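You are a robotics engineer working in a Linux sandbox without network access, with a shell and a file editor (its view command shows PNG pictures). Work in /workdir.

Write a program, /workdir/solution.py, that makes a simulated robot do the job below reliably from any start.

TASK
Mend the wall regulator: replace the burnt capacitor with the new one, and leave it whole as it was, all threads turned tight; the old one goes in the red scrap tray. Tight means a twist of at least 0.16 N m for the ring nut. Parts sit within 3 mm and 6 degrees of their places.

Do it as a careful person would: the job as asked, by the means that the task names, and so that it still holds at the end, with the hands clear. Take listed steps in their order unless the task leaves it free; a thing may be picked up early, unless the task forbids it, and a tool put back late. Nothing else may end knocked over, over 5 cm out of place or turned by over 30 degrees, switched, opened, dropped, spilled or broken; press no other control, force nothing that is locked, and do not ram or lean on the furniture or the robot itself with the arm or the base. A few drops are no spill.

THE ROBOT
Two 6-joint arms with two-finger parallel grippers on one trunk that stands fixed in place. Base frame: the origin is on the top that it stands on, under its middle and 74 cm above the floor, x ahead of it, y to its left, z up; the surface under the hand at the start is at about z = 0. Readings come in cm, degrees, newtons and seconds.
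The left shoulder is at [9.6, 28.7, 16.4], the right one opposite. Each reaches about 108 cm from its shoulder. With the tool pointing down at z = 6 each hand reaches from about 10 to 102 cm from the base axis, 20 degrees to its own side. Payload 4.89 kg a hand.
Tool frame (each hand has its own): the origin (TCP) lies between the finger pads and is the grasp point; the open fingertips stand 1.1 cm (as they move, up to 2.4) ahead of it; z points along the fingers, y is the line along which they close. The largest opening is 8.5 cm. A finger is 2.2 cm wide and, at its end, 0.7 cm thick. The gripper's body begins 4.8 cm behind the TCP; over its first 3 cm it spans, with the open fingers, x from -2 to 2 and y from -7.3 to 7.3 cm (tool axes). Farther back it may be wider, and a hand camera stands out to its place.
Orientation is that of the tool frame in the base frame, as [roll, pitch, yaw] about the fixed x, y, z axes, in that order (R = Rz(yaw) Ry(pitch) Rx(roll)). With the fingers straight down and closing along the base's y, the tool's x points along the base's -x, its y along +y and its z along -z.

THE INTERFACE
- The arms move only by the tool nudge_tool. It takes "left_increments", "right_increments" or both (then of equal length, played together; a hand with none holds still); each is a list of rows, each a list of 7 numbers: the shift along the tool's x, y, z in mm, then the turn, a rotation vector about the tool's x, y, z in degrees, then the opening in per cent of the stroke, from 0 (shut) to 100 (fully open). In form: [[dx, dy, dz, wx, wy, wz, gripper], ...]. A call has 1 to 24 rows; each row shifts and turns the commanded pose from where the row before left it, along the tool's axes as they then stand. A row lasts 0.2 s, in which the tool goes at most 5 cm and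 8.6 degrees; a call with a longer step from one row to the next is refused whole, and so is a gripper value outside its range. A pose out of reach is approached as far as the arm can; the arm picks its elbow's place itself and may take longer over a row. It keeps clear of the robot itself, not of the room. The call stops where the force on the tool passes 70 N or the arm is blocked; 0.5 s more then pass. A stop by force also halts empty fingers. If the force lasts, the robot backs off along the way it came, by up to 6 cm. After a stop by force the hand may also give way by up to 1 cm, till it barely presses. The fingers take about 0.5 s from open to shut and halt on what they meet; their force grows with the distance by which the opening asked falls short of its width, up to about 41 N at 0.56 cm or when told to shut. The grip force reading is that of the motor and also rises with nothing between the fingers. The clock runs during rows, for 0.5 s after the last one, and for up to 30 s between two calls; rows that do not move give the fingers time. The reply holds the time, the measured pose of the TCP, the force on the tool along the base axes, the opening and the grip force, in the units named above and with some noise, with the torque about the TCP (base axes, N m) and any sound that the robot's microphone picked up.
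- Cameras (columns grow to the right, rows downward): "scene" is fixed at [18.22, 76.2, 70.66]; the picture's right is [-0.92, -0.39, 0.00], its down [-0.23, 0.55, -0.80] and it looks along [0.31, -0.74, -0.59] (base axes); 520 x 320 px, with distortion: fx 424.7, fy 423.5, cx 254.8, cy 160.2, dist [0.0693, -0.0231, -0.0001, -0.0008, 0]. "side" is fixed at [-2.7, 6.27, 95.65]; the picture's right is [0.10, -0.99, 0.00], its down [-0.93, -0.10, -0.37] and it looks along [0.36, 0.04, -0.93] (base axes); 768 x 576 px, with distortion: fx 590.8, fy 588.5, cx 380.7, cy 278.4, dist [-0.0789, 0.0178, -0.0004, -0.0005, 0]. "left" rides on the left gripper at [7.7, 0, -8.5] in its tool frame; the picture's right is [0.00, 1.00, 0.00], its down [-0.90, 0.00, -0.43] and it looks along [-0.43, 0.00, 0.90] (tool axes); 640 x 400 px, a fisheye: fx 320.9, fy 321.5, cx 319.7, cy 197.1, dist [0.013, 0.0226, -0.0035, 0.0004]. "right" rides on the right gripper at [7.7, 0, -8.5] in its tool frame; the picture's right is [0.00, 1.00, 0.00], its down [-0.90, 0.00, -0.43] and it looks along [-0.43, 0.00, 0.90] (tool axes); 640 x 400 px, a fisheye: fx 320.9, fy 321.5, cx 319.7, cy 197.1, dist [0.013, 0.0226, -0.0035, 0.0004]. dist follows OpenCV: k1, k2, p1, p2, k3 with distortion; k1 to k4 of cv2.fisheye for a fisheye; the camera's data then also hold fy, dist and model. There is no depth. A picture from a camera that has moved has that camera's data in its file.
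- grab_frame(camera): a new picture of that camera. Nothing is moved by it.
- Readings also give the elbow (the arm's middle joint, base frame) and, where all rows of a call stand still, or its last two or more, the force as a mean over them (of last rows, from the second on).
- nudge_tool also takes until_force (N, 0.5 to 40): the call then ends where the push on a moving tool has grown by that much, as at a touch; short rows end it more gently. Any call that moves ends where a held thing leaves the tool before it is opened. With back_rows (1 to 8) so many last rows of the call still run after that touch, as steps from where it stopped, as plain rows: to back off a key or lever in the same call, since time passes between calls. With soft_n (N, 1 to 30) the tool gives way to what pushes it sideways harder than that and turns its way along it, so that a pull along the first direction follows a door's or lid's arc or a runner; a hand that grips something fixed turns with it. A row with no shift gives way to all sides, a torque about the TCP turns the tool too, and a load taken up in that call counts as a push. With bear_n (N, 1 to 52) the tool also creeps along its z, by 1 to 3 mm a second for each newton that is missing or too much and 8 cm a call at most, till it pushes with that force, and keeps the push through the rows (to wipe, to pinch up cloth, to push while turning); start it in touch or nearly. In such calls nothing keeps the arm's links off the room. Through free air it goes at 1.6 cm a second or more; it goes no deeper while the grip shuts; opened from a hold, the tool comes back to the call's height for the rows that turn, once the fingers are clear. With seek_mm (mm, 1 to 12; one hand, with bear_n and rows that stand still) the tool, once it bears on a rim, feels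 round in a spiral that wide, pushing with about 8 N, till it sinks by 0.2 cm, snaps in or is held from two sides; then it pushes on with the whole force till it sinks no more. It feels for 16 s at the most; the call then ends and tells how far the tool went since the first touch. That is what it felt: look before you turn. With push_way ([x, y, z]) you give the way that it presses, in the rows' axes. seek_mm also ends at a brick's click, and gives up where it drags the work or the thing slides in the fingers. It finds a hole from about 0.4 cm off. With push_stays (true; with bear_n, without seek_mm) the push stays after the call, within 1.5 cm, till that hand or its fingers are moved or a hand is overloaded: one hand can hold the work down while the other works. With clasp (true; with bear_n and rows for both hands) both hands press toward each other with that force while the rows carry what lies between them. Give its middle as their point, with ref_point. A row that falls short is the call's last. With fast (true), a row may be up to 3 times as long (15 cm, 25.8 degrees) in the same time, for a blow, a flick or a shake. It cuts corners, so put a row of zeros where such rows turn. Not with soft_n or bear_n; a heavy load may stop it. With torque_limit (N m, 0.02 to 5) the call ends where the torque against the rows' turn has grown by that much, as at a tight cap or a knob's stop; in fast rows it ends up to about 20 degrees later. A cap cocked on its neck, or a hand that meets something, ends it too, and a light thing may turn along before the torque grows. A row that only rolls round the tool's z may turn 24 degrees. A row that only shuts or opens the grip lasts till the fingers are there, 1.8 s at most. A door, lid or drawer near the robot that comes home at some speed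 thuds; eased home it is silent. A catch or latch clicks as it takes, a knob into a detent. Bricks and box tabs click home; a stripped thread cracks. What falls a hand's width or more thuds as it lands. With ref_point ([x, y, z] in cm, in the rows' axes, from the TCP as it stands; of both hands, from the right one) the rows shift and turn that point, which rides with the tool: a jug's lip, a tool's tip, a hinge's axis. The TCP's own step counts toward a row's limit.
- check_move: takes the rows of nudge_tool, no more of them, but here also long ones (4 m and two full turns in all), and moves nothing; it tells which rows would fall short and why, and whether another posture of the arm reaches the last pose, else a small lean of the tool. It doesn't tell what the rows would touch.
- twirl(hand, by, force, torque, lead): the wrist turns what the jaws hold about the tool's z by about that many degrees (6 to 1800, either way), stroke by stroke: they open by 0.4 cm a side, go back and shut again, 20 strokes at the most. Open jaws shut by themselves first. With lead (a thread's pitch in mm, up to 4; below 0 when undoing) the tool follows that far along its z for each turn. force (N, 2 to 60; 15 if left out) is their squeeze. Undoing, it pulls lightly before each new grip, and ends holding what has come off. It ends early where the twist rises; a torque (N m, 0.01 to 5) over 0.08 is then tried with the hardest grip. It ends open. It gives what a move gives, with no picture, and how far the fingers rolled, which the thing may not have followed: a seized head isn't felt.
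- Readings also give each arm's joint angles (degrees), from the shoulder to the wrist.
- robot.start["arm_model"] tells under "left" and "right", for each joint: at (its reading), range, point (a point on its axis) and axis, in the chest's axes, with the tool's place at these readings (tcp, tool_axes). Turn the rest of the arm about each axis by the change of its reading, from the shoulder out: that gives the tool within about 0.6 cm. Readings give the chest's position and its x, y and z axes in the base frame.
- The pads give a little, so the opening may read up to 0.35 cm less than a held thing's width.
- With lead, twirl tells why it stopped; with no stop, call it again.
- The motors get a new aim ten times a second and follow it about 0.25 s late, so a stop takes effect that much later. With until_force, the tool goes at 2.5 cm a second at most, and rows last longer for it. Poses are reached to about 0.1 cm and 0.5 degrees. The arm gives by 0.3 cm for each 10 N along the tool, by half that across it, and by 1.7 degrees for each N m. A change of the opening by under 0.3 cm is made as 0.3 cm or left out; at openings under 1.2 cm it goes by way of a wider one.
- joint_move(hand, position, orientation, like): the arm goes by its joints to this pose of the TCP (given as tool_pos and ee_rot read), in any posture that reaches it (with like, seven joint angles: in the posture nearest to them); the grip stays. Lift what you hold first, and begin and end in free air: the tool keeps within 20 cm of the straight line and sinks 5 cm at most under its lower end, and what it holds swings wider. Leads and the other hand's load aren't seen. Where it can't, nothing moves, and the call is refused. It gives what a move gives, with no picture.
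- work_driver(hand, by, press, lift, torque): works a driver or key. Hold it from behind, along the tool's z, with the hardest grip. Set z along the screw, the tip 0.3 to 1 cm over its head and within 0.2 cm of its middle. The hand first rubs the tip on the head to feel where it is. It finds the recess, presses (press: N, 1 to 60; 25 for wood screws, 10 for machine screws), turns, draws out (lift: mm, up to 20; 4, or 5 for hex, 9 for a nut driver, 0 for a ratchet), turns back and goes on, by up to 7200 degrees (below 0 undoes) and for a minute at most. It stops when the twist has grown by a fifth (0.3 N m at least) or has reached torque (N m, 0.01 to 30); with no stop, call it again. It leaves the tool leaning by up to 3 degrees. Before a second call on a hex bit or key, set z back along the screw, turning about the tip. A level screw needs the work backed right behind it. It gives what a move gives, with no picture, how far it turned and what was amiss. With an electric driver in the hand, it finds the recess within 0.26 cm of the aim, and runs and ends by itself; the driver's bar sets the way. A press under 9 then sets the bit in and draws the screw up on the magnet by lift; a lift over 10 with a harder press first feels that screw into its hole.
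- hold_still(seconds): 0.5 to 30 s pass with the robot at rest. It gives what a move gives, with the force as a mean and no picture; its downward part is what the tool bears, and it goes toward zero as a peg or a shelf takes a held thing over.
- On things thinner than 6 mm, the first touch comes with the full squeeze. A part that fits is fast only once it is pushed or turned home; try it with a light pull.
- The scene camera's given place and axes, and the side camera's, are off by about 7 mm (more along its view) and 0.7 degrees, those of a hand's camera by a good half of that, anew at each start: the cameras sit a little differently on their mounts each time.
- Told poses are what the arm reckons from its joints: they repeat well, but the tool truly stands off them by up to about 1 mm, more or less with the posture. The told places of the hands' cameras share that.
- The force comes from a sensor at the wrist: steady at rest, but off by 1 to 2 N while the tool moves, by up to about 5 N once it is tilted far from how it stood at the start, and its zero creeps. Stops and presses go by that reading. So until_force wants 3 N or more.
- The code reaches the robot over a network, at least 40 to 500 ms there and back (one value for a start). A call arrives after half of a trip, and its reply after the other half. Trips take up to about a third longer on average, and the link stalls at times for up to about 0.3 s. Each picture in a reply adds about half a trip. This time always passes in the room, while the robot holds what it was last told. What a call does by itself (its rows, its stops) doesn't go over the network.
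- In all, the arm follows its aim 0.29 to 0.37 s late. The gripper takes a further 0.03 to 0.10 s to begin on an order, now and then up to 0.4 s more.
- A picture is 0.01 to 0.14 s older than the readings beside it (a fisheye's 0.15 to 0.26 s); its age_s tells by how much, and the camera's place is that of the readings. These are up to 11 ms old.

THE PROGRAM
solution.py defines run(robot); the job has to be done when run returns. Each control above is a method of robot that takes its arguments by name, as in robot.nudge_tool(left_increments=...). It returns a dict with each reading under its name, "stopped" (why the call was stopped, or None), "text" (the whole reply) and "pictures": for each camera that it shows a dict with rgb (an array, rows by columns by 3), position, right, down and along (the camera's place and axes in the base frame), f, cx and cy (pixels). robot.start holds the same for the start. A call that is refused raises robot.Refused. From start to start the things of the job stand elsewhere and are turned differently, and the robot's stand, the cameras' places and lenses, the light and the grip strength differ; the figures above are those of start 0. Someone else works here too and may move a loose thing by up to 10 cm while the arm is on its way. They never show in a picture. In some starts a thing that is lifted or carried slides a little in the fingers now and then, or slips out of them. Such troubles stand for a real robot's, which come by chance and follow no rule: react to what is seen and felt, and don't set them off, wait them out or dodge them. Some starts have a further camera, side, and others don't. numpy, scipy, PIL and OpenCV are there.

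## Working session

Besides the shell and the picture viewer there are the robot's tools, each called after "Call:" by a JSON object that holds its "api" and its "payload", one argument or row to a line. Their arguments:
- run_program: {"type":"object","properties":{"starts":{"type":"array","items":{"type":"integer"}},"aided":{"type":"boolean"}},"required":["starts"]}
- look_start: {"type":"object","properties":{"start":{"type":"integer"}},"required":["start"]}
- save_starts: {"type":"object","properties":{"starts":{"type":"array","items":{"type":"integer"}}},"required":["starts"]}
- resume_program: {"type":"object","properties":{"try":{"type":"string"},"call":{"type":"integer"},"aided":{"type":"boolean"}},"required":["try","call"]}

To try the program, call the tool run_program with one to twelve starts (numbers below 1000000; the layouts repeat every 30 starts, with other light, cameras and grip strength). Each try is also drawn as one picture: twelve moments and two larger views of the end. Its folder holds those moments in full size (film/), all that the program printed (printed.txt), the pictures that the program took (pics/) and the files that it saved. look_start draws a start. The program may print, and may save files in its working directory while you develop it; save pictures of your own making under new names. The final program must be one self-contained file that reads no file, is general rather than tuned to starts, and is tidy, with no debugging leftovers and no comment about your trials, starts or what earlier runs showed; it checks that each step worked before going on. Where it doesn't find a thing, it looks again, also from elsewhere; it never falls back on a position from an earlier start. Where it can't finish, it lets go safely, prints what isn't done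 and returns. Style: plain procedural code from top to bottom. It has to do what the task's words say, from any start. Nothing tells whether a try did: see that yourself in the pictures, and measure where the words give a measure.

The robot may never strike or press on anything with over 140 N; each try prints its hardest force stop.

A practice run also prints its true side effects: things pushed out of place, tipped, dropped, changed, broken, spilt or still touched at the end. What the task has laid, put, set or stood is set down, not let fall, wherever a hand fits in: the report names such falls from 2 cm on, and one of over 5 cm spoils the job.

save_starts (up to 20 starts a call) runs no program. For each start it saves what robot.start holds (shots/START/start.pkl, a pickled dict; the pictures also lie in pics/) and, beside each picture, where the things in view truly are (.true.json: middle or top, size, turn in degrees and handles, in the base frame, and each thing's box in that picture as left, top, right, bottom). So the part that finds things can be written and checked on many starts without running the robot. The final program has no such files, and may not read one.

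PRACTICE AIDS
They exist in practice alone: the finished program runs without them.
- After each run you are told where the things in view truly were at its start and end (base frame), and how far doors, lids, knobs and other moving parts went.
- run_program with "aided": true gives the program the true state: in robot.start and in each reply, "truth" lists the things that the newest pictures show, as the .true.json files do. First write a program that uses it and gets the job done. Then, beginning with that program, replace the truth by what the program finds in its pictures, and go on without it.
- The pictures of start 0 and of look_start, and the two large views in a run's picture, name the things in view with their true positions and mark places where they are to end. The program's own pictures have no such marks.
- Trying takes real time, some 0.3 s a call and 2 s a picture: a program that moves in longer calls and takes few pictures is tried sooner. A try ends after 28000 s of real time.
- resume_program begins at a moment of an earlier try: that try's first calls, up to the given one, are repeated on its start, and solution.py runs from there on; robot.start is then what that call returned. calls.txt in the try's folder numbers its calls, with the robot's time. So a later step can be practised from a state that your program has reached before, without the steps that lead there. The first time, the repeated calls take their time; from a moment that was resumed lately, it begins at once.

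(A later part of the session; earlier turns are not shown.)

View /workdir/runs/055_start153/film.png

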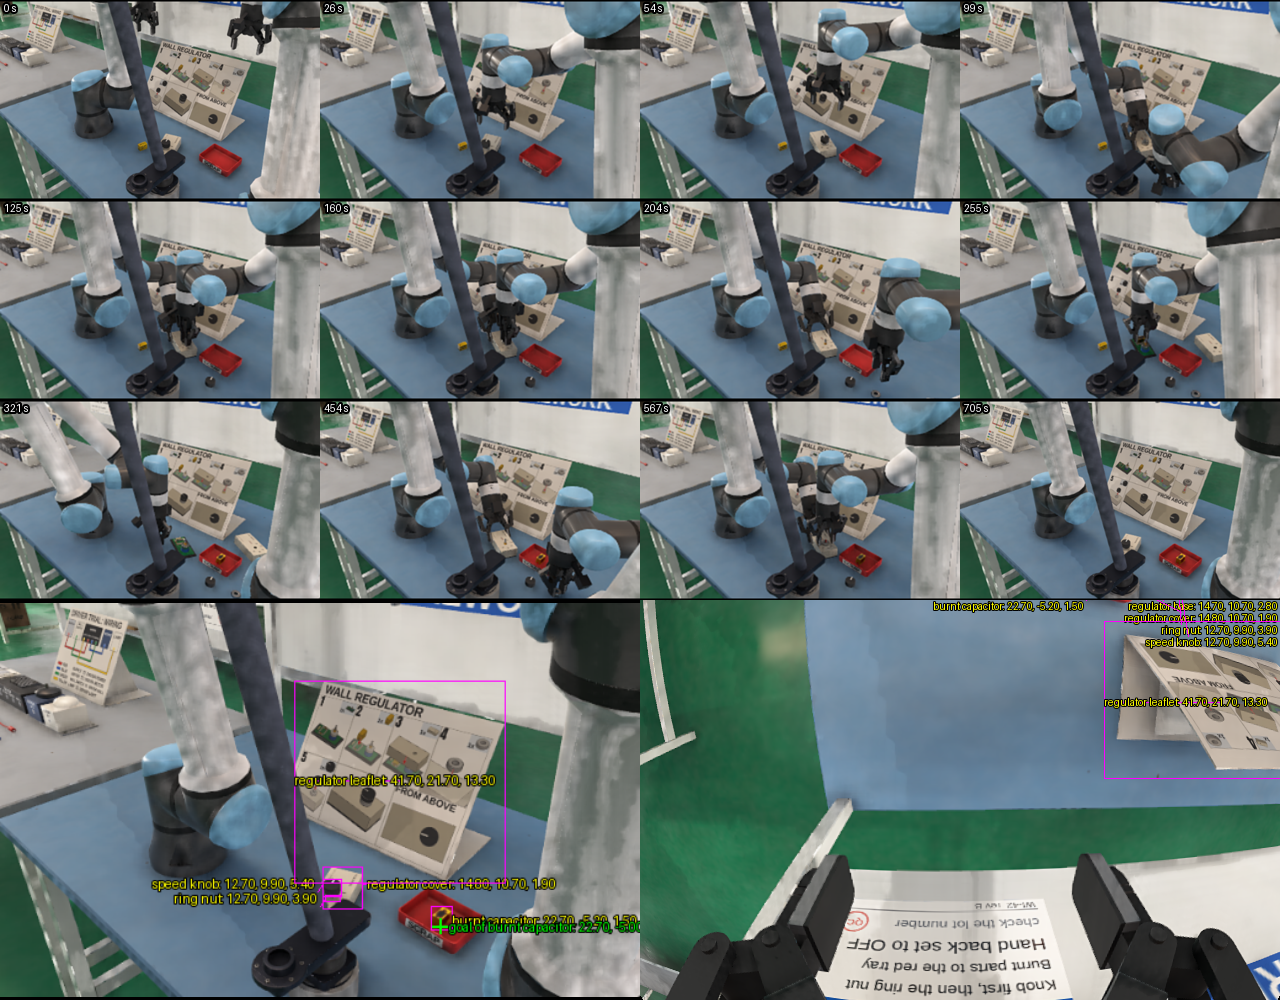

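```bash
cd /workdir && awk '/done: seat the new/,/done: put the cover on/' runs/055_start160/log.txt | cut -c1-260; echo; awk '/done: seat the new/,/done: put the cover on/' runs/055_start158/log.txt | cut -c1-170 | head -24
```

```text
done: seat the new capacitor
      t402 r glide<view_from<look n4 [21.62, 13.44, 10.47, 225.6, 0.1] F [0.0, -0.1, 0.1] Tz -0.01 w 8.51 0.1  
   view 20 regulator [19.89, 11.75, 0.0, -133.98]  
      t407 r glide<view_from<look n10 [23.15, -13.74, 10.47, 225.5, 0.1] F [0.0, 0.4, 0.1] Tz 0.0 w 8.51 0.1  
   view 21 cover [21.44, -15.45, 0.0, -134.23]  
      t410 r glide<travel<close_on n2 [21.43, -15.49, 10.47, 225.6, 0.2] F [0.4, 0.3, 0.3] Tz 0.0 w 7.92 0.1  
      t414 r feel_down<close_on<take n8 [21.43, -15.49, 2.95, 225.6, 0.1] F [0.0, 0.3, 0.7] Tz 0.03 w 7.92 0.1  
      t416 r set_jaws<pinch<close_on n1 [21.44, -15.49, 2.98, 225.5, 0.2] F [0.3, 0.2, -0.3] Tz 0.02 w 5.88 39.3  
      t418 r glide<carry<insert n3 [21.4, -15.51, 7.2, 225.5, 0.2] F [0.1, 0.1, -0.7] Tz 0.0 w 5.88 39.8  
      t423 r glide<carry<insert n20 [19.84, 11.74, 10.29, 226.0, -0.0] F [0.4, -0.4, 0.1] Tz -0.02 w 5.88 39.5  
      t428 r feel_down<insert<fit_part n17 [19.9, 11.73, 4.13, 225.9, -0.0] F [0.5, -0.3, 0.7] Tz -0.01 w 5.88 40.0 STOP stopped in row 14 (right hand): the force on the tool changed by as much as was asked; the 
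      t430 r insert<fit_part<put_cover_on n3 [19.89, 11.75, 3.96, 226.0, -0.0] F [-0.4, -1.6, 8.2] Tz -0.03 w 5.88 40.0  
      t447 r insert<fit_part<put_cover_on n3 [19.82, 11.71, 3.94, 226.3, 0.2] F [2.4, -1.8, 8.0] Tz 0.09 w 5.88 39.6  ['the right tool went since the first touch: [-0.09, -0.02, -0.01]']
      t464 r insert<fit_part<put_cover_on n3 [19.69, 11.77, 3.94, 224.9, 0.3] F [1.0, -1.1, 8.3] Tz 0.13 w 5.88 39.9  ['the right tool went since the first touch: [-0.11, 0.04, -0.01]']
put the cover on: the cover stops 0.6 cm above its seat
      t468 r glide<carry<set_down n5 [19.69, 11.77, 10.03, 225.9, -0.2] F [0.2, -0.4, -0.2] Tz -0.03 w 5.88 39.5  
      t472 r glide<carry<set_down n20 [21.35, -15.49, 7.23, 225.2, 0.1] F [0.3, 0.3, 0.1] Tz -0.01 w 5.88 39.8  
      t476 r feel_down<set_down<park n13 [21.47, -15.53, 3.51, 225.2, 0.4] F [-1.4, -0.3, 3.8] Tz -0.03 w 5.88 39.3 STOP stopped in row 10 (right hand): the force on the tool changed by as much as was asked; the 
      t477 r set_jaws<let_go<set_down n1 [21.47, -15.52, 3.51, 225.2, 0.3] F [0.2, 0.4, 0.5] Tz -0.01 w 7.48 0.0  
      t479 r glide<let_go<set_down n4 [21.44, -15.5, 10.49, 225.0, 0.1] F [0.4, -0.4, 0.4] Tz 0.0 w 7.48 0.1  
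      t482 r glide<view_from<look n10 [21.68, 13.56, 10.35, 226.0, -0.2] F [0.1, -0.2, 0.0] Tz 0.01 w 8.51 0.1  
   view 22 regulator [19.67, 11.85, 0.0, -134.94]  
      t487 r glide<view_from<look n10 [23.24, -13.66, 10.48, 225.0, 0.1] F [0.6, 0.4, 0.1] Tz -0.01 w 8.51 0.0  
   view 23 cover [21.47, -15.44, 0.0, -134.75]  
      t490 r glide<travel<close_on n2 [21.51, -15.43, 10.57, 224.8, 0.2] F [0.0, -0.1, 0.1] Tz 0.0 w 7.92 0.1  
      t494 r feel_down<close_on<take n8 [21.44, -15.44, 2.99, 225.3, -0.0] F [0.6, 0.2, 0.0] Tz 0.01 w 7.92 0.1  
      t496 r set_jaws<pinch<close_on n1 [21.43, -15.45, 3.02, 225.4, -0.0] F [0.0, -0.5, 1.1] Tz 0.01 w 5.88 39.4  
      t499 r glide<carry<insert n3 [21.42, -15.47, 7.24, 225.3, -0.3] F [-0.2, -0.3, 0.1] Tz 0.0 w 5.88 39.6  
      t504 r glide<carry<insert n20 [19.67, 11.92, 10.3, 224.8, -0.1] F [0.1, -0.3, 0.1] Tz 0.01 w 5.88 39.5  
      t509 r feel_down<insert<fit_part n17 [19.64, 11.83, 3.45, 224.8, -0.0] F [0.4, -0.2, 1.0] Tz -0.01 w 5.88 39.1 STOP stopped in row 17 (right hand): the force on the tool changed by as much as was asked; the 
      t510 r set_jaws<let_go<fit_part n1 [19.64, 11.83, 3.44, 224.8, -0.0] F [0.0, -0.4, 0.4] Tz -0.02 w 6.89 0.1  
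      t512 r glide<let_go<fit_part n4 [19.64, 11.79, 10.51, 224.8, 0.1] F [0.4, 0.5, -0.2] Tz -0.01 w 6.89 0.0  
      t514 r set_jaws<press_home<put_cover_on n1 [19.64, 11.8, 10.48, 224.8, 0.0] F [0.2, 0.5, -0.4] Tz -0.01 w 0.0 30.5  
      t515 r glide<travel<press_home n2 [20.36, 12.53, 10.51, 224.8, 0.0] F [0.0, -0.1, 0.0] Tz -0.01 w 0.0 29.5  
      t519 r feel_down<press_home<put_cover_on n12 [20.4, 12.56, 5.93, 224.8, 0.0] F [0.5, -0.1, 1.1] Tz 0.02 w 0.0 29.6 STOP stopped in row 11 (right hand): the force on the tool changed by as much as was asked; the 
      t522 r press_home<put_cover_on<attempt n8 [20.42, 12.6, 5.89, 224.9, -0.0] F [-1.6, -3.8, 15.6] Tz 0.01 w 0.0 30.0  
      t523 r glide<press_home<put_cover_on n3 [20.32, 12.51, 9.94, 224.9, -0.0] F [0.2, -0.1, -0.5] Tz -0.02 w 0.0 29.6  
done: put the cover on

done: seat the new capacitor
      t327 r glide<view_from<look n4 [25.34, 17.81, 10.45, 239.4, 0.1] F [0.5, -0.2, 0.8] Tz 0.0 w 8.51 0.1  
   view 18 regulator [24.01, 15.6, 0.0, -120.82]  
      t331 r glide<view_from<look n8 [36.26, 0.18, 10.5, 239.4, 0.1] F [-0.1, 0.5, 0.9] Tz -0.01 w 8.51 0.1  
   view 19 cover [34.99, -1.98, 0.0, -120.74]  
      t333 r glide<travel<close_on n2 [34.98, -1.93, 10.51, 239.4, 0.2] F [0.6, -0.2, 0.6] Tz 0.01 w 7.9 0.0  
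      t337 r feel_down<close_on<take n8 [34.98, -1.99, 2.95, 239.4, 0.1] F [0.7, -0.1, 1.2] Tz 0.02 w 7.9 0.0  
      t338 r set_jaws<pinch<close_on n1 [34.97, -2.0, 2.94, 239.4, -0.3] F [0.5, -0.5, 1.0] Tz 0.0 w 0.0 32.1  
put the cover on: the fingers did not close on the cover
      t340 r set_jaws<let_go<free_hands n1 [34.96, -2.0, 2.93, 239.4, -0.3] F [0.6, -0.2, 1.2] Tz 0.0 w 1.6 0.1  
      t341 r glide<let_go<free_hands n4 [34.94, -1.99, 10.53, 239.4, -0.2] F [0.1, 0.2, 0.3] Tz -0.01 w 1.6 0.1  
      t344 r glide<view_from<look n8 [25.24, 17.74, 10.34, 239.4, -0.4] F [0.7, -0.3, 1.0] Tz 0.0 w 8.51 0.1  
   view 20 regulator [24.02, 15.59, 0.0, -120.84]  
      t348 r glide<view_from<look n8 [36.21, 0.16, 10.51, 239.4, -0.2] F [0.6, 0.4, 0.7] Tz 0.0 w 8.51 0.0  
   view 21 cover NOT SEEN  
      t352 r glide<view_from<look n16 [32.68, -1.08, 19.96, 339.0, -0.1] F [1.0, 0.3, 0.8] Tz 0.0 w 8.51 0.1  
   view 22 cover [29.98, -10.41, 0.0, -122.74]  
      t356 r glide<view_from<look n7 [27.63, -9.5, 10.5, 339.0, -0.1] F [0.6, -0.2, 1.0] Tz 0.0 w 8.51 0.0  
   view 23 cover [30.03, -10.5, 0.0, -122.63]  
      t360 r glide<travel<close_on n14 [30.02, -10.54, 10.45, 237.2, 0.1] F [0.4, 0.4, 1.2] Tz 0.0 w 7.9 0.1  
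      t364 r feel_down<close_on<take n8 [30.03, -10.53, 2.98, 237.3, -0.0] F [0.7, 0.0, 1.4] Tz 0.02 w 7.9 0.0  
      t366 r set_jaws<pinch<close_on n1 [30.02, -10.52, 3.02, 237.3, 0.1] F [0.5, 0.1, 1.5] Tz 0.0 w 5.89 38.6  
      t368 r glide<carry<insert n3 [29.99, -10.54, 7.27, 237.3, 0.1] F [0.7, 0.2, 0.1] Tz 0.0 w 5.89 38.0  
      t373 r glide<carry<insert n19 [24.01, 15.56, 10.31, 239.3, 0.2] F [0.8, -0.6, 0.8] Tz -0.01 w 5.89 38.9  
```

```bash
cd /workdir && cat mk.sh && wc -l src/*.py && cat src/a_head.py
```

```text
#!/bin/bash
# mk.sh [extra parts]: build solution.py
cd /workdir/src && cat a_head.py b_vision.py c_plan.py d_steps.py "$@" > ../solution.py && python -m py_compile ../solution.py && echo built
  473 src/a_head.py
  356 src/b_vision.py
  186 src/c_plan.py
  508 src/d_steps.py
   69 src/h_log.py
   33 src/h_truth.py
   19 src/x_cover.py
   18 src/x_drop.py
   10 src/x_go.py
   33 src/x_probe.py
    9 src/x_rim.py
    4 src/x_survey.py
    7 src/x_t1.py
   14 src/x_tight.py
 1739 total
"""Mend the wall regulator: exchange its burnt capacitor and leave it whole.

Lengths are in cm and angles in degrees, in the robot's base frame.
A thing's place is (x, y, z of its underside, yaw); the regulator's yaw points from its middle
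to its shaft. A hand's pose is (x, y, z, yaw, tilt): the hand's camera lies towards the yaw,
the fingers close across it, and the tilt leans the hand's body over to the camera's side.
"""
from itertools import chain, islice, product

import cv2
import numpy as np
from scipy import ndimage, optimize
from scipy.spatial.transform import Rotation

UP = np.array([0.0, 0.0, 1.0])
SIDE = {"left": 1, "right": -1}
OTHER = {"left": "right", "right": "left"}
REST = {hand: np.array([46.0, 28.6 * side, 46, 180, 0]) for hand, side in SIDE.items()}
OVERVIEW = {"left": np.array([31.0, 20, 35, 180, -25]), "right": np.array([31.0, -10, 35, 180, -25])}
HOVER = 10.5      # at this height of the TCP the fingers clear everything that lies on the bench
CARRY_GAP = 1.8   # the room kept under a carried thing, enough for it to slide down in the fingers
STROKE = 8.53     # the jaws' full opening
FINGER_DEPTH = 4.8     # from the TCP to the palm

SIZE = {"regulator": (11.1, 5.9, 3.5), "cover": (11.1, 5.9, 3.1), "tray": (11.0, 9.0, 2.5),
        "knob": (3.0, 3.0, 1.6), "nut": (2.6, 2.6, 0.9),
        "new capacitor": (1.6, 3.0, 2.2), "burnt capacitor": (1.6, 3.0, 2.2)}
# The sizes of parts that lie on a side; a quarter turn about the second axis stands them on a face again.
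TOPPLED = {"knob": [(1.6, 3.0, 3.0)],
           "new capacitor": [(2.2, 3.0, 1.6), (2.2, 1.6, 3.0)],
           "burnt capacitor": [(2.2, 3.0, 1.6), (2.2, 1.6, 3.0)]}
NUT_ON_RIM = (0.9, 2.6, 2.6)
ASKEW = (11.1, 6.3, 6.0)      # the room that the cover takes up when it hangs aslant on the shaft
SMALL_PARTS = ("knob", "nut", "new capacitor", "burnt capacitor")
# Where a part sits in the regulator: how far along it from its middle, and how high.
SEAT = {"knob": (2.2, 4.6), "nut": (2.2, 3.5), "cover": (0.0, 0.4),
        "new capacitor": (-2.2, 0.8), "burnt capacitor": (-2.2, 0.8)}
# How far above a thing's underside the fingertips end when they hold it.
TIP_HEIGHT = {"regulator": 1.5, "cover": 1.0, "knob": 0.3, "nut": 0.25,
              "new capacitor": 0.85, "burnt capacitor": 0.85}
COLOUR = {"regulator": "pale", "cover": "pale", "tray": "red", "knob": "dark", "nut": "pale",
          "new capacitor": "yellow", "burnt capacitor": "yellow"}
LIT_FROM_ABOVE = ("pale", "yellow")     # of things in these colours only the top face is traced
# Spots, from the middle of the print on the new capacitor, that are blank while the opposite ones are inked.
PRINT_BLANKS = np.array([[0.0, -0.6], [-0.15, -0.6], [-0.15, -0.45], [-0.2, 0.3], [-0.15, 1.05], [0.25, 1.0]])
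MOUNT_STIFFNESS = np.array([3, 3, 3, 6, 6, 6])      # pixels of misfit per cm and per degree of a camera's correction
NUT_BORE = 1.1
SHAFT_TOP = 5.6
THREAD_LENGTH = 0.9
THREAD_PITCH = 0.15
SWING = 84        # the hand rolls this far to either side in one stroke on the nut
TIGHT = 0.27      # N m on the ring nut
ROLL_TILTS = range(-55, 36, 15)     # the hand leans through these to turn a part over

CELL = 0.5        # the bench map's cell
CORNER = np.array([-4.0, -50.0])
GRID = CORNER + CELL * np.stack(np.mgrid[0:140, 0:210], axis=-1)

job = {}          # the robot, its last reading, the bench map, the hands' roles, the regulator's own place
places = {}       # where each loose thing lies
fitted = set()    # the parts that are in the regulator now
fallen = set()    # the things that got away and have not been put right yet
lying = {}        # the present size of each part that is not upright
aims = {}         # the TCP and the tool axes that each hand was last told
jaws = {}         # the opening that each hand was last told
held = {}         # the thing that each hand carries
mounts = {}       # corrections to the hand cameras' told places


class Mishap(Exception):
    """A step did not work; it can be tried again."""


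# ---------------------------------------------------------------- geometry

def wrap(angle, period=360):
    return (angle + period / 2) % period - period / 2


def turned(points, yaw):
    """Points turned about the vertical."""
    cos, sin = np.cos(np.radians(yaw)), np.sin(np.radians(yaw))
    points = np.array(points, float)
    points[..., :2] = points[..., :2] @ np.array([[cos, sin], [-sin, cos]])
    return points


def along(place, distance, height):
    """The place that lies so far along a thing from its middle, at this height."""
    return np.array([*(place[:2] + turned([distance, 0], place[3])), height, place[3]])


def seat_of(part):
    return along(places["regulator"], *SEAT[part])


def at_height(pose, height):
    return np.array([pose[0], pose[1], height, *pose[3:]])


def size_of(name):
    return lying.get(name, SIZE[name])


def is_near(place, other):
    return np.linalg.norm(place[:2] - other[:2]) < 2 and abs(wrap(place[3] - other[3])) < 10


def gap_to(name, points):
    """How far points of the bench are from a thing's footprint."""
    local = turned(np.asarray(points)[..., :2] - places[name][:2], -places[name][3])
    return np.linalg.norm(np.maximum(np.abs(local) - np.array(size_of(name)[:2]) / 2, 0), axis=-1)


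def top_of(name):
    if name == "regulator":
        return SEAT["knob"][1] + SIZE["knob"][2] if "knob" in fitted else SHAFT_TOP
    return places[name][2] + size_of(name)[2]


def cells(points):
    """Index into the bench map for these points."""
    index = np.rint((np.asarray(points)[..., :2] - CORNER) / CELL).astype(int)
    index = np.clip(index, 0, np.array(GRID.shape[:2]) - 1)
    return index[..., 0], index[..., 1]


def room_without(name):
    """Map of the distance to the nearest thing on the bench other than this one."""
    room = ndimage.distance_transform_edt(job["bare"]) * CELL
    for other in places:
        if other != name:
            room = np.minimum(room, gap_to(other, GRID))
    return room


def tool_axes(pose):
    cos, sin = np.cos(np.radians(pose[3:5])), np.sin(np.radians(pose[3:5]))
    return np.array([[cos[0] * cos[1], sin[0], -cos[0] * sin[1]],
                     [sin[0] * cos[1], -cos[0], -sin[0] * sin[1]],
                     [-sin[1], 0, -cos[1]]])


def tip_reach(width):
    """How far the fingertips stand ahead of the TCP at this opening."""
    return np.interp(width, [2.6, 3.0, 5.9, STROKE], [2.4, 2.37, 1.93, 1.1])


def grasp_width(name, turn):
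    return size_of(name)[1 if turn % 180 == 0 else 0]


def grasp_pose(name, place, turn, tilt):
    """The pose that holds a thing at this place, the hand turned against it and tilted so."""
    pose = np.array([0.0, 0.0, 0.0, place[3] + turn, tilt])
    lean = np.radians(abs(tilt))
    tips = max(lying[name][2] / 4, lying[name][2] - FINGER_DEPTH) if name in lying else TIP_HEIGHT[name]
    if name == "regulator" and "nut" not in fitted:
        tips = 0.2
    pads = max(tips + 0.6, 0.2 + 0.6 * np.cos(lean) + 1.1 * np.sin(lean))
    pose[:3] = place[:3] + pads * UP - (tip_reach(grasp_width(name, turn)) - 0.6) * tool_axes(pose)[:, 2]
    return pose


def steadying_pose(place, part):
    """The pose that pinches the regulator from its far end while the other hand works on a part."""
    return np.array([*along(place, 1.2 if part == "knob" else -3.6, 2.7)[:3], place[3] + 180, 38])


# ---------------------------------------------------------------- the arms' shape and their ways

# Balls that cover a hand, in its tool axes: fingers, knuckles, camera, palm and the last link.
HAND_BALLS = np.array([[0, 3.5, 0, 1.8], [0, -3.5, 0, 1.8], [0, 4.5, -6, 2.8], [0, -4.5, -6, 2.8],
                       [7.7, 0, -8.5, 2.5], [0, 0, -8.5, 3.8], [0, 0, -13, 4.0], [0, 0, -18.5, 4.0],
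                       [0, 0, -24.2, 4.5]])
CAMERA_BALL = 4
MAST_BALLS = np.array([[0, 0, 1, 6.5], [0, 0, 6, 6.5]] + [[0, 0, z, 2.8] for z in range(12, 70, 3)])


def arm_heading(hand, pose):
    """The direction of the arm's plane, and the distance from its foot to its wrist."""
    reach = (pose[:3] - 24.2 * tool_axes(pose)[:, 2])[:2] - [6, 42 * SIDE[hand]]
    span = np.hypot(*reach)
    return np.degrees(np.arctan2(reach[1], reach[0]) + SIDE[hand] * np.arcsin(min(1, 13.4 / span))), span


def arm_shape(hand, pose):
    """Balls (x, y, z, radius) over the arm from its fingers to its foot, and how far its joints can still go."""
    axes = tool_axes(pose)
    heading, span = arm_heading(hand, pose)
    ahead, across = turned([[1, 0, 0], [0, 1, 0]], heading)
    inward = -SIDE[hand] * across
    balls = np.column_stack([pose[:3] + HAND_BALLS[:, :3] @ axes.T, HAND_BALLS[:, 3]])
    back = np.cross(across, axes[:, 2])
    back /= np.linalg.norm(back)
    wrist = balls[-1, :3] + 10 * back
    forearm = wrist - 12.7 * inward
    hip = np.array([6, 42 * SIDE[hand], 16.4])
    out, rise = (forearm - hip) @ ahead, forearm[2] - hip[2]
    length = np.hypot(out, rise)
    slope = np.arctan2(rise, out) + np.arccos(np.clip((42.5 ** 2 + length ** 2 - 39.2 ** 2) / (85 * length), -1, 1))
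    upper = 42.5 * (np.cos(slope) * ahead + np.sin(slope) * UP)
    links = [[*wrist, 4.5]]
    links += [[*(forearm + share * (hip + upper - forearm)), 4.5] for share in (0, 0.2, 0.4, 0.6, 0.8, 1)]
    links += [[*(hip + 13.8 * inward + share * upper), radius]
              for share, radius in ((1, 6.5), (0.8, 6), (0.6, 6), (0.4, 7), (0.2, 8.5), (0, 9.5))]
    links += [[*hip, 9.5], [*(hip - 12 * UP), 9.5]]
    roll = np.degrees(np.arccos(np.clip(back @ axes[:, 0], -1, 1)))
    return np.vstack([balls, links]), min(span - 18, length - 15.8, 79 - length, (168 - roll) / 3)


def gaps(balls, others):
    return np.linalg.norm(balls[:, None, :3] - others[:, :3], axis=2) - balls[:, 3:] - others[:, 3]


def clearance(hand, pose, partner, hands_meet=False):
    """The least room that the arm has to its limits, the robot, the other arm's balls and tall things."""
    balls, slack = arm_shape(hand, pose)
    between = gaps(balls[:-2], partner)
    if hands_meet:
        between[:8, :8] = np.inf
    front = balls[:13]
    layer = np.clip(np.rint(front[:, 2]).astype(int), 0, job["tall"].shape[2] - 1)
    tall = job["tall"][(*cells(front), layer)] - front[:, 3] - 1.2
    return min(slack, between.min(), tall.min(), 62 - front[:, 0].max(),
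               gaps(balls[:7], balls[-5:]).min(), gaps(balls[:-3], MAST_BALLS).min())


def headroom(pose, name):
    """The least room between the hand's body and the things other than this one."""
    balls = pose[:3] + HAND_BALLS[2:, :3] @ tool_axes(pose).T
    return min((np.hypot(gap_to(other, balls), np.maximum(balls[:, 2] - top_of(other), 0)) - HAND_BALLS[2:, 3]).min()
               for other in places if other != name)


def room_at(hand, pose, name, partner, hands_meet=False):
    """The least room that an arm has when it holds a thing in this pose, and on its way down to it."""
    stages = pose, at_height(pose, HOVER)
    return min(headroom(pose, name), *(clearance(hand, stage, partner, hands_meet) for stage in stages))


def partner_of(hand):
    """The other arm's balls: where it steadies the regulator, else at rest."""
    other = OTHER[hand]
    return arm_shape(other, pose_of(other) if job["steadying"] == other else REST[other])[0]


def unwound(hand, pose):
    """The pose with its yaw counted from the last joint's stop, so that turning never crosses the stop."""
    heading = arm_heading(hand, pose)[0]
    return np.array([*pose[:3], heading + (pose[3] - heading) % 360, pose[4]])


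def subdivide(corners, step, turn=8):
    """Poses along straight legs, at most so far and so many degrees apart."""
    poses = []
    for start, end in zip(corners, corners[1:]):
        count = np.ceil(max(np.linalg.norm(end[:3] - start[:3]) / step, np.linalg.norm(end[3:] - start[3:]) / turn))
        poses += [start + (end - start) * share for share in np.arange(1, count + 1) / max(count, 1)]
    return poses


def route(hand, start, goal, floor):
    """Corners of the clearest simple way that keeps the TCP above the floor, and its clearance."""
    partner = arm_shape(OTHER[hand], pose_of(OTHER[hand]))[0]
    start, goal = unwound(hand, start), unwound(hand, goal)
    first, last = at_height(start, max(start[2], floor)), at_height(goal, max(goal[2], floor))
    top = max(first[2], last[2])
    ways = [[first, last], [at_height(first, top), at_height(last, top)]]
    for height in (min(first[2], last[2]), top, max(top, 35)):
        for x, y in ((first[0], first[1]), (last[0], last[1]), (24, 0), (20, 8), (20, -8), (32, 12), (32, -12)):
            middle = [np.array([x, y, height, *pose[3:]]) for pose in (first, last)]
            ways.append([first, at_height(first, max(first[2], height)), *middle,
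                         at_height(last, max(last[2], height)), last])
    best, lowest_cost = None, np.inf
    for way in ways:
        way, least, cost = [start, *way, goal], np.inf, 0.0
        for pose in subdivide(way, 3, 15):
            room = clearance(hand, pose, partner)
            least, cost = min(least, room), cost + max(0.0, 0.2 - room) ** 2
            if cost >= lowest_cost:
                break
        else:
            best, lowest_cost = (way, least), cost - 0.02
    return best


# ---------------------------------------------------------------- moving

def reading(hand, name):
    return job["reading"][f"{hand}_{name}"]


def measured(hand):
    axes = Rotation.from_euler("xyz", reading(hand, "ee_rot"), degrees=True).as_matrix()
    return np.array(reading(hand, "tool_pos"), float), axes


def pose_of(hand, aimed=False):
    tcp, axes = aims[hand] if aimed else measured(hand)
    angles = np.degrees([np.arctan2(axes[0, 1], -axes[1, 1]), np.arctan2(-axes[2, 0], -axes[2, 2])])
    return unwound(hand, np.array([*tcp, *angles]))


def row(hand, shift=(0, 0, 0), turn=(0, 0, 0)):
    return [float(value) for value in (*np.multiply(shift, 10), *turn, min(100, 100 * jaws[hand] / STROKE))]


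def rows_through(hand, poses):
    tcp, axes = aims[hand]
    rows = []
    for pose in poses:
        turn = Rotation.from_matrix(axes.T @ tool_axes(pose)).as_rotvec(degrees=True)
        rows.append(row(hand, axes.T @ (pose[:3] - tcp), turn))
        tcp, axes = pose[:3], tool_axes(pose)
    return rows


def within_reach(hand, corners):
    """Whether the robot itself finds every leg of this way possible."""
    rows = rows_through(hand, subdivide(corners, 100, 90))
    return len(rows) <= 24 and "fall short" not in job["robot"].check_move(**{hand + "_increments": rows})["text"]


def follow_aim(hand, rows, cut_short):
    """Keep track of the commanded pose, which the arm follows only to within its joints' friction."""
    tcp, axes = aims[hand]
    for step in np.array(rows):
        tcp, axes = tcp + axes @ step[:3] / 10, axes @ Rotation.from_rotvec(step[3:6], degrees=True).as_matrix()
    real_tcp, real_axes = measured(hand)
    lag, twist = real_tcp - tcp, Rotation.from_matrix(axes.T @ real_axes).as_rotvec(degrees=True)
    if cut_short or np.linalg.norm(lag) > 0.3 or np.linalg.norm(twist) > 2:
        share = 1
    else:
        share = 0.3 if np.linalg.norm(tcp - aims[hand][0]) > 2 else 0
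    aims[hand] = tcp + share * lag, axes @ Rotation.from_rotvec(share * twist, degrees=True).as_matrix()


def nudge(hand, rows, **options):
    """Play rows. Returns the reply; a lost load or an unforeseen stop is a mishap."""
    reply = job["reading"]
    for batch in (rows[first:first + 24] for first in range(0, len(rows), 24)):
        reply = job["reading"] = job["robot"].nudge_tool(**{hand + "_increments": batch}, **options)
        follow_aim(hand, batch, reply["stopped"] or "bear_n" in options)
        job["snapped"] |= "heard: snap" in reply["text"]
        if hand in held and ("left the tool" in reply["text"] or reading(hand, "gripper_width") < 0.4):
            name = held.pop(hand)
            places[name] = np.array([*pose_of(hand)[:2], 0, pose_of(hand)[3] - job["grasp"][0]])
            fallen.add(name)
            raise Mishap(f"the {name} slipped out of the {hand} hand")
        if "out of reach" in reply["text"] or (reply["stopped"] and not options):
            raise Mishap(f"the {hand} hand fell short: {reply['stopped'] or 'out of reach'}")
        if reply["stopped"]:
            break
    return reply


def glide(hand, corners, step=4.5, settle=0, **options):
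    poses = subdivide([pose_of(hand, aimed=True)] + [unwound(hand, corner) for corner in corners], step)
    return nudge(hand, rows_through(hand, poses) + [row(hand)] * settle, **options)


def feel_down(hand, goal, gentle=0.0):
    """Go to the goal, its last stretch more slowly; stop and return True at a touch."""
    above = at_height(goal, min(goal[2] + gentle, max(pose_of(hand)[2], goal[2])))
    poses = subdivide([pose_of(hand), unwound(hand, above)], 1.0, 4)
    poses += subdivide([unwound(hand, above), unwound(hand, goal)], 0.2)
    return bool(nudge(hand, rows_through(hand, poses), until_force=5)["stopped"])


def set_jaws(hand, width):
    jaws[hand] = min(width, STROKE)
    nudge(hand, [row(hand)])
    return reading(hand, "gripper_width")


def pinch(hand, width, what):
    if abs(set_jaws(hand, 0) - width) > 0.25 + width / 25:
        raise Mishap(f"the fingers did not close on the {what}")


def rest(hand):
    if np.linalg.norm(pose_of(hand)[:3] - REST[hand][:3]) > 1:
        glide(hand, route(hand, pose_of(hand), REST[hand], HOVER)[0][1:])


def make_way_for(hand):
    if job["steadying"] != OTHER[hand]:
        rest(OTHER[hand])


def travel(hand, goal, settle=0):
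    """Move the empty hand over everything to a pose in free air."""
    make_way_for(hand)
    way, room = route(hand, pose_of(hand), goal, HOVER)
    if room < -2:
        raise Mishap(f"there is no clear way for the {hand} hand")
    glide(hand, way[1:], settle=settle)


def close_on(hand, pose, width, what, spare=1.6):
    """Bring the open fingers down round something of this width and shut them on it."""
    jaws[hand] = min(width + spare, STROKE)
    travel(hand, at_height(pose, max(HOVER, pose[2] + 2)))
    if feel_down(hand, pose) and pose_of(hand)[2] > pose[2] + 0.3:
        raise Mishap(f"the fingers met something above the {what}")
    pinch(hand, width, what)


def let_go(hand, spare=1.6):
    """Open the fingers a little and draw them straight up."""
    held.pop(hand, None)
    if job["steadying"] == hand:
        rest(OTHER[hand])
        job["steadying"] = None
    if jaws[hand] == 0:
        set_jaws(hand, reading(hand, "gripper_width") + spare)
    if pose_of(hand)[2] < HOVER - 0.5:
        glide(hand, [at_height(pose_of(hand), HOVER)], step=2)


def lift_off(hand, name, grasp):
    """Note that a thing is in the hand now."""
    held[hand], job["grasp"] = name, grasp
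    job["source"] = places.pop(name, None)
    fitted.discard(name)


def put_back(hand):
    """Let go of a thing that has not left its place."""
    name = held[hand]
    if job["source"] is None or (name in SEAT and np.linalg.norm((job["source"] - seat_of(name))[:2]) < 0.4):
        fitted.add(name)
    else:
        places[name] = job["source"]
    let_go(hand, spare=1.0)


def carry(hand, goal):
    """Carry the held thing to just above the goal, no higher than the things on the way ask for."""
    name = held[hand]
    low = grasp_pose(name, np.zeros(4), *job["grasp"])[2] + min(CARRY_GAP, size_of(name)[2])
    start = pose_of(hand)
    way = route(hand, at_height(start, low), at_height(goal, low), low)[0]
    poses = np.array([way[0]] + subdivide(way, 1.5))
    radius = max(np.hypot(*size_of(name)[:2]) / 2, grasp_width(name, job["grasp"][0]) / 2 + 1.5)
    floor = np.full(len(poses), low)
    for other in places:
        over = gap_to(other, poses) < radius + 2.5 + abs(goal[4]) / 15
        floor[over] = np.maximum(floor[over], low + places[other][2] + size_of(other)[2])
    if name != "regulator":
        over = np.linalg.norm(poses[:, :2] - seat_of("knob")[:2], axis=1) < radius + 1.2
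        floor[ndimage.binary_dilation(over)] = low + top_of("regulator")
    poses[:, 2] = np.maximum(poses[:, 2], floor)
    poses[0, 2], poses[-1, 2] = max(poses[0, 2], start[2] + 0.8), max(poses[-1, 2], goal[2] + 0.8)
    glide(hand, [at_height(start, poses[0, 2])], step=1.5, until_force=12)
    if pose_of(hand)[2] < poses[0, 2] - 0.5:
        glide(hand, [start])
        put_back(hand)
        raise Mishap(f"the {name} does not come free")
    glide(hand, poses[1:], step=2)


def set_down(hand, place):
    """Carry the held thing to a place, lower it till it stands, and let go."""
    name = held[hand]
    goal = grasp_pose(name, place, *job["grasp"])
    carry(hand, goal)
    if not feel_down(hand, at_height(goal, goal[2] - 0.5), gentle=2.0):
        feel_down(hand, at_height(goal, goal[2] - 1.5), gentle=1.0)
    places[name] = np.array(place, float)
    let_go(hand)
```

```bash
cd /workdir && cat src/c_plan.py
```

```text
# ---------------------------------------------------------------- looking for things

def viewpoints(hand, place, yaw, heights):
    """Poses from which the hand's camera shows a place, the handiest first."""
    partner = partner_of(hand)
    for height in heights:
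        for turn in (0, 30, -30, 60, -60, 90, -90, 130, -130, 180):
            for back, aside in ((2.5, 0), (6, 0), (3, 5), (3, -5), (-2, 0)):
                pose = np.array([*(place[:2] - turned([back, aside], yaw + turn)), height, yaw + turn, 0])
                if clearance(hand, pose, partner) > 0.3:
                    yield pose


def view_from(hand, poses):
    """A picture from the first of these poses that the hand can get to, or None."""
    make_way_for(hand)
    jaws[hand] = STROKE
    for _, pose in zip(range(12), poses):
        way, room = route(hand, pose_of(hand), pose, HOVER)
        if room > -0.5 and within_reach(hand, way):
            glide(hand, way[1:], settle=2)
            return take_view(hand)
    return None


def look(hand, name, yaw):
    """Find a thing from close by. Where it is not seen, look from other sides and from high above."""
    misses, seen = 0, True
    for _ in range(8):
        if not seen and misses % 3 == 2:
            seen = any(notice(view, name) for view in overview())
        aim, height = places[name].copy(), HOVER if seen else 20
        side = yaw + (0, 100, -100)[misses % 3]
        view = view_from(hand, viewpoints(hand, aim, side, (height, height + 6, height + 13)))
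        seen = view is not None and notice(view, name)
        if seen and height == HOVER and np.linalg.norm(places[name][:2] - aim[:2]) < 3:
            return view
        misses += not seen
        if misses > 2:
            fallen.add(name)
    raise Mishap(f"the {name} is not to be seen")


def overview():
    """Pictures of the whole bench, one from each hand that is free."""
    views = [view_from(hand, [OVERVIEW[hand]]) for hand in SIDE if job["steadying"] != hand]
    return [view for view in views if view]


def survey():
    """Raise the hands, find the regulator, the new capacitor and the tray, and map the bench."""
    for hand in sorted(SIDE, key=lambda hand: abs(pose_of(hand)[1])):
        glide(hand, [at_height(pose_of(hand), REST[hand][2]), REST[hand]])
    views = overview()
    wanted = ("regulator", "tray", "new capacitor")
    for x, y in ((24, 5), (36, 5), (26, -16), (30, 22), (None, None)):
        for name in wanted:
            for view in views:
                if name not in places:
                    notice(view, name)
        missing = [name for name in wanted if name not in places]
        if not missing:
            return map_bench(views)
        if x is not None:
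            view = view_from("left" if y > 0 else "right", [np.array([x, y, 31.0, 180, -25])])
            views += [view] if view else []
    raise Mishap("not found on the bench: " + ", ".join(missing))


def calibrate(hand):
    """Correct the told place of a hand's camera from pictures of the regulator from several sides."""
    views = [look(hand, "regulator", places["regulator"][3])]
    for turn, height in ((-100, HOVER), (-45, 17), (45, 14), (100, HOVER)):
        place = places["regulator"]
        views.append(view_from(hand, viewpoints(hand, place, place[3] + turn, (height, height + 5))))
    fit_mount([view for view in views if view])


# ---------------------------------------------------------------- choosing places and grasps

def needs_room(name):
    """Discs (how far along the thing, radius) that a thing and the fingers round it take up."""
    return ((-3, 5.2), (0, 6), (3, 5.2)) if name in ("regulator", "cover") else ((0, 5.5),)


def spare_room(name, place):
    room = room_without(name)
    return min(room[cells(along(place, shift, 0))] - radius for shift, radius in needs_room(name))


def free_places(name, yaws, near):
    """Places on the bare bench with room for a thing, the nearest first."""
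    room = room_without(name)
    points = GRID[::3, ::3].reshape(-1, 2)
    found = []
    for yaw in yaws:
        roomy = [room[cells(points + turned([shift, 0], yaw))] > radius for shift, radius in needs_room(name)]
        found += [[x, y, 0, yaw] for x, y in points[np.all(roomy, axis=0) & (points[:, 0] > 10)]]
    found = np.array(found).reshape(-1, 4)
    cost = np.linalg.norm(found[:, :2] - near[:2], axis=1) + np.abs(wrap(found[:, 3] - near[3])) / 20
    return found[np.argsort(cost)]


def fingers_fit(name, pose, width):
    """Whether the open fingers come down clear of the shaft and of all other things."""
    across = tool_axes(pose)[:, 1] * (width / 2 + 1.2)
    middle = pose[:3] + tool_axes(pose)[:, 2] * tip_reach(width)
    tips = np.array([middle + across, middle - across])
    if name != "regulator" and np.linalg.norm((tips - seat_of("knob")[:3])[:, :2], axis=1).min() < 2.3:
        return False
    return all(gap_to(other, tips).min() > 1.2 or gap_to(other, middle) == 0 or top_of(other) < middle[2]
               for other in places if other != name)


def plan_grasp(name, source, targets, hands, tilts=(0,), turns=None):
    """A hand, a grasp (turn, tilt) and the first of the targets to which these can bring a thing."""
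    if turns is None:
        length, width, _ = size_of(name)
        turns = range(0, 360, 30 if length == width else 180 if length > STROKE else 90)
    options = []
    for hand in hands:
        partner = partner_of(hand)
        for turn in turns:
            for tilt in tilts:
                pick = grasp_pose(name, source, turn, tilt)
                room = room_at(hand, pick, name, partner, True)
                if room < -1.5 or (name not in fitted and not fingers_fit(name, pick, grasp_width(name, turn))):
                    continue
                best = -np.inf
                for rank, target in enumerate(targets[:150]):
                    put = grasp_pose(name, target, turn, tilt)
                    both = min(room, room_at(hand, put, name, partner))
                    if both > best + 0.3 and both > -1.5:
                        best = both
                        swing = sum(abs(unwound(hand, a)[3] - unwound(hand, b)[3])
                                    for a, b in ((pose_of(hand), pick), (pick, put)))
                        cost = -3 * min(both, 1.5) + abs(tilt) / 10 + swing / 120 + rank / 50 + hands.index(hand)
                        options.append((cost, hand, (turn, tilt), target, pick, put))
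                    if both >= min(room, 1.5):
                        break
    for _, hand, grasp, target, pick, put in sorted(options, key=lambda option: option[0])[:12]:
        make_way_for(hand)
        there = route(hand, pose_of(hand), pick, HOVER)[0]
        onward = route(hand, pick, put, max(pick[2], put[2]) + 1)[0]
        if within_reach(hand, there + onward[1:]):
            return hand, grasp, target
    return None


def site_room(place):
    """The least clearance of both arms over the two-handed work on a regulator at this place."""
    holder = "left" if wrap(place[3]) < 0 else "right"
    worker = OTHER[holder]
    nut = along(place, *SEAT["nut"])
    work = [("knob", grasp_pose("knob", along(place, *SEAT["knob"]), 0, 20))]
    work += [("nut", grasp_pose("nut", nut, turn, 0)) for turn in (0, -84, 84)]
    least = np.inf
    for part, pose in work:
        hold = steadying_pose(place, part)
        least = min(least, headroom(hold, "regulator") + 1)
        if part == "nut" and abs(wrap(pose[3] - place[3]) - unwound(worker, pose)[3]
                                 + unwound(worker, work[1][1])[3]) > 1:
            return -np.inf
        for height in (0, 9):
            least = min(least, clearance(holder, at_height(hold, hold[2] + height), arm_shape(worker, pose)[0], True),
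                        clearance(worker, at_height(pose, pose[2] + height), arm_shape(holder, hold)[0], True))
            if least < 0:
                return least
    return least


def is_work_site(place, spare):
    return spare_room("regulator", place) > spare - 2 and site_room(place) > spare


def work_sites():
    """Places where both hands can work on the regulator, the nearest first."""
    good, tight = [], []
    for place in free_places("regulator", [*range(-135, -44, 15), *range(45, 136, 15)], places["regulator"]):
        if 16 < place[0] < 46 and abs(place[1]) < 26 and len(good) < 25:
            spare = site_room(place)
            if spare > 0.8:
                (good if spare > 2 else tight).append(place)
    return good + tight
```

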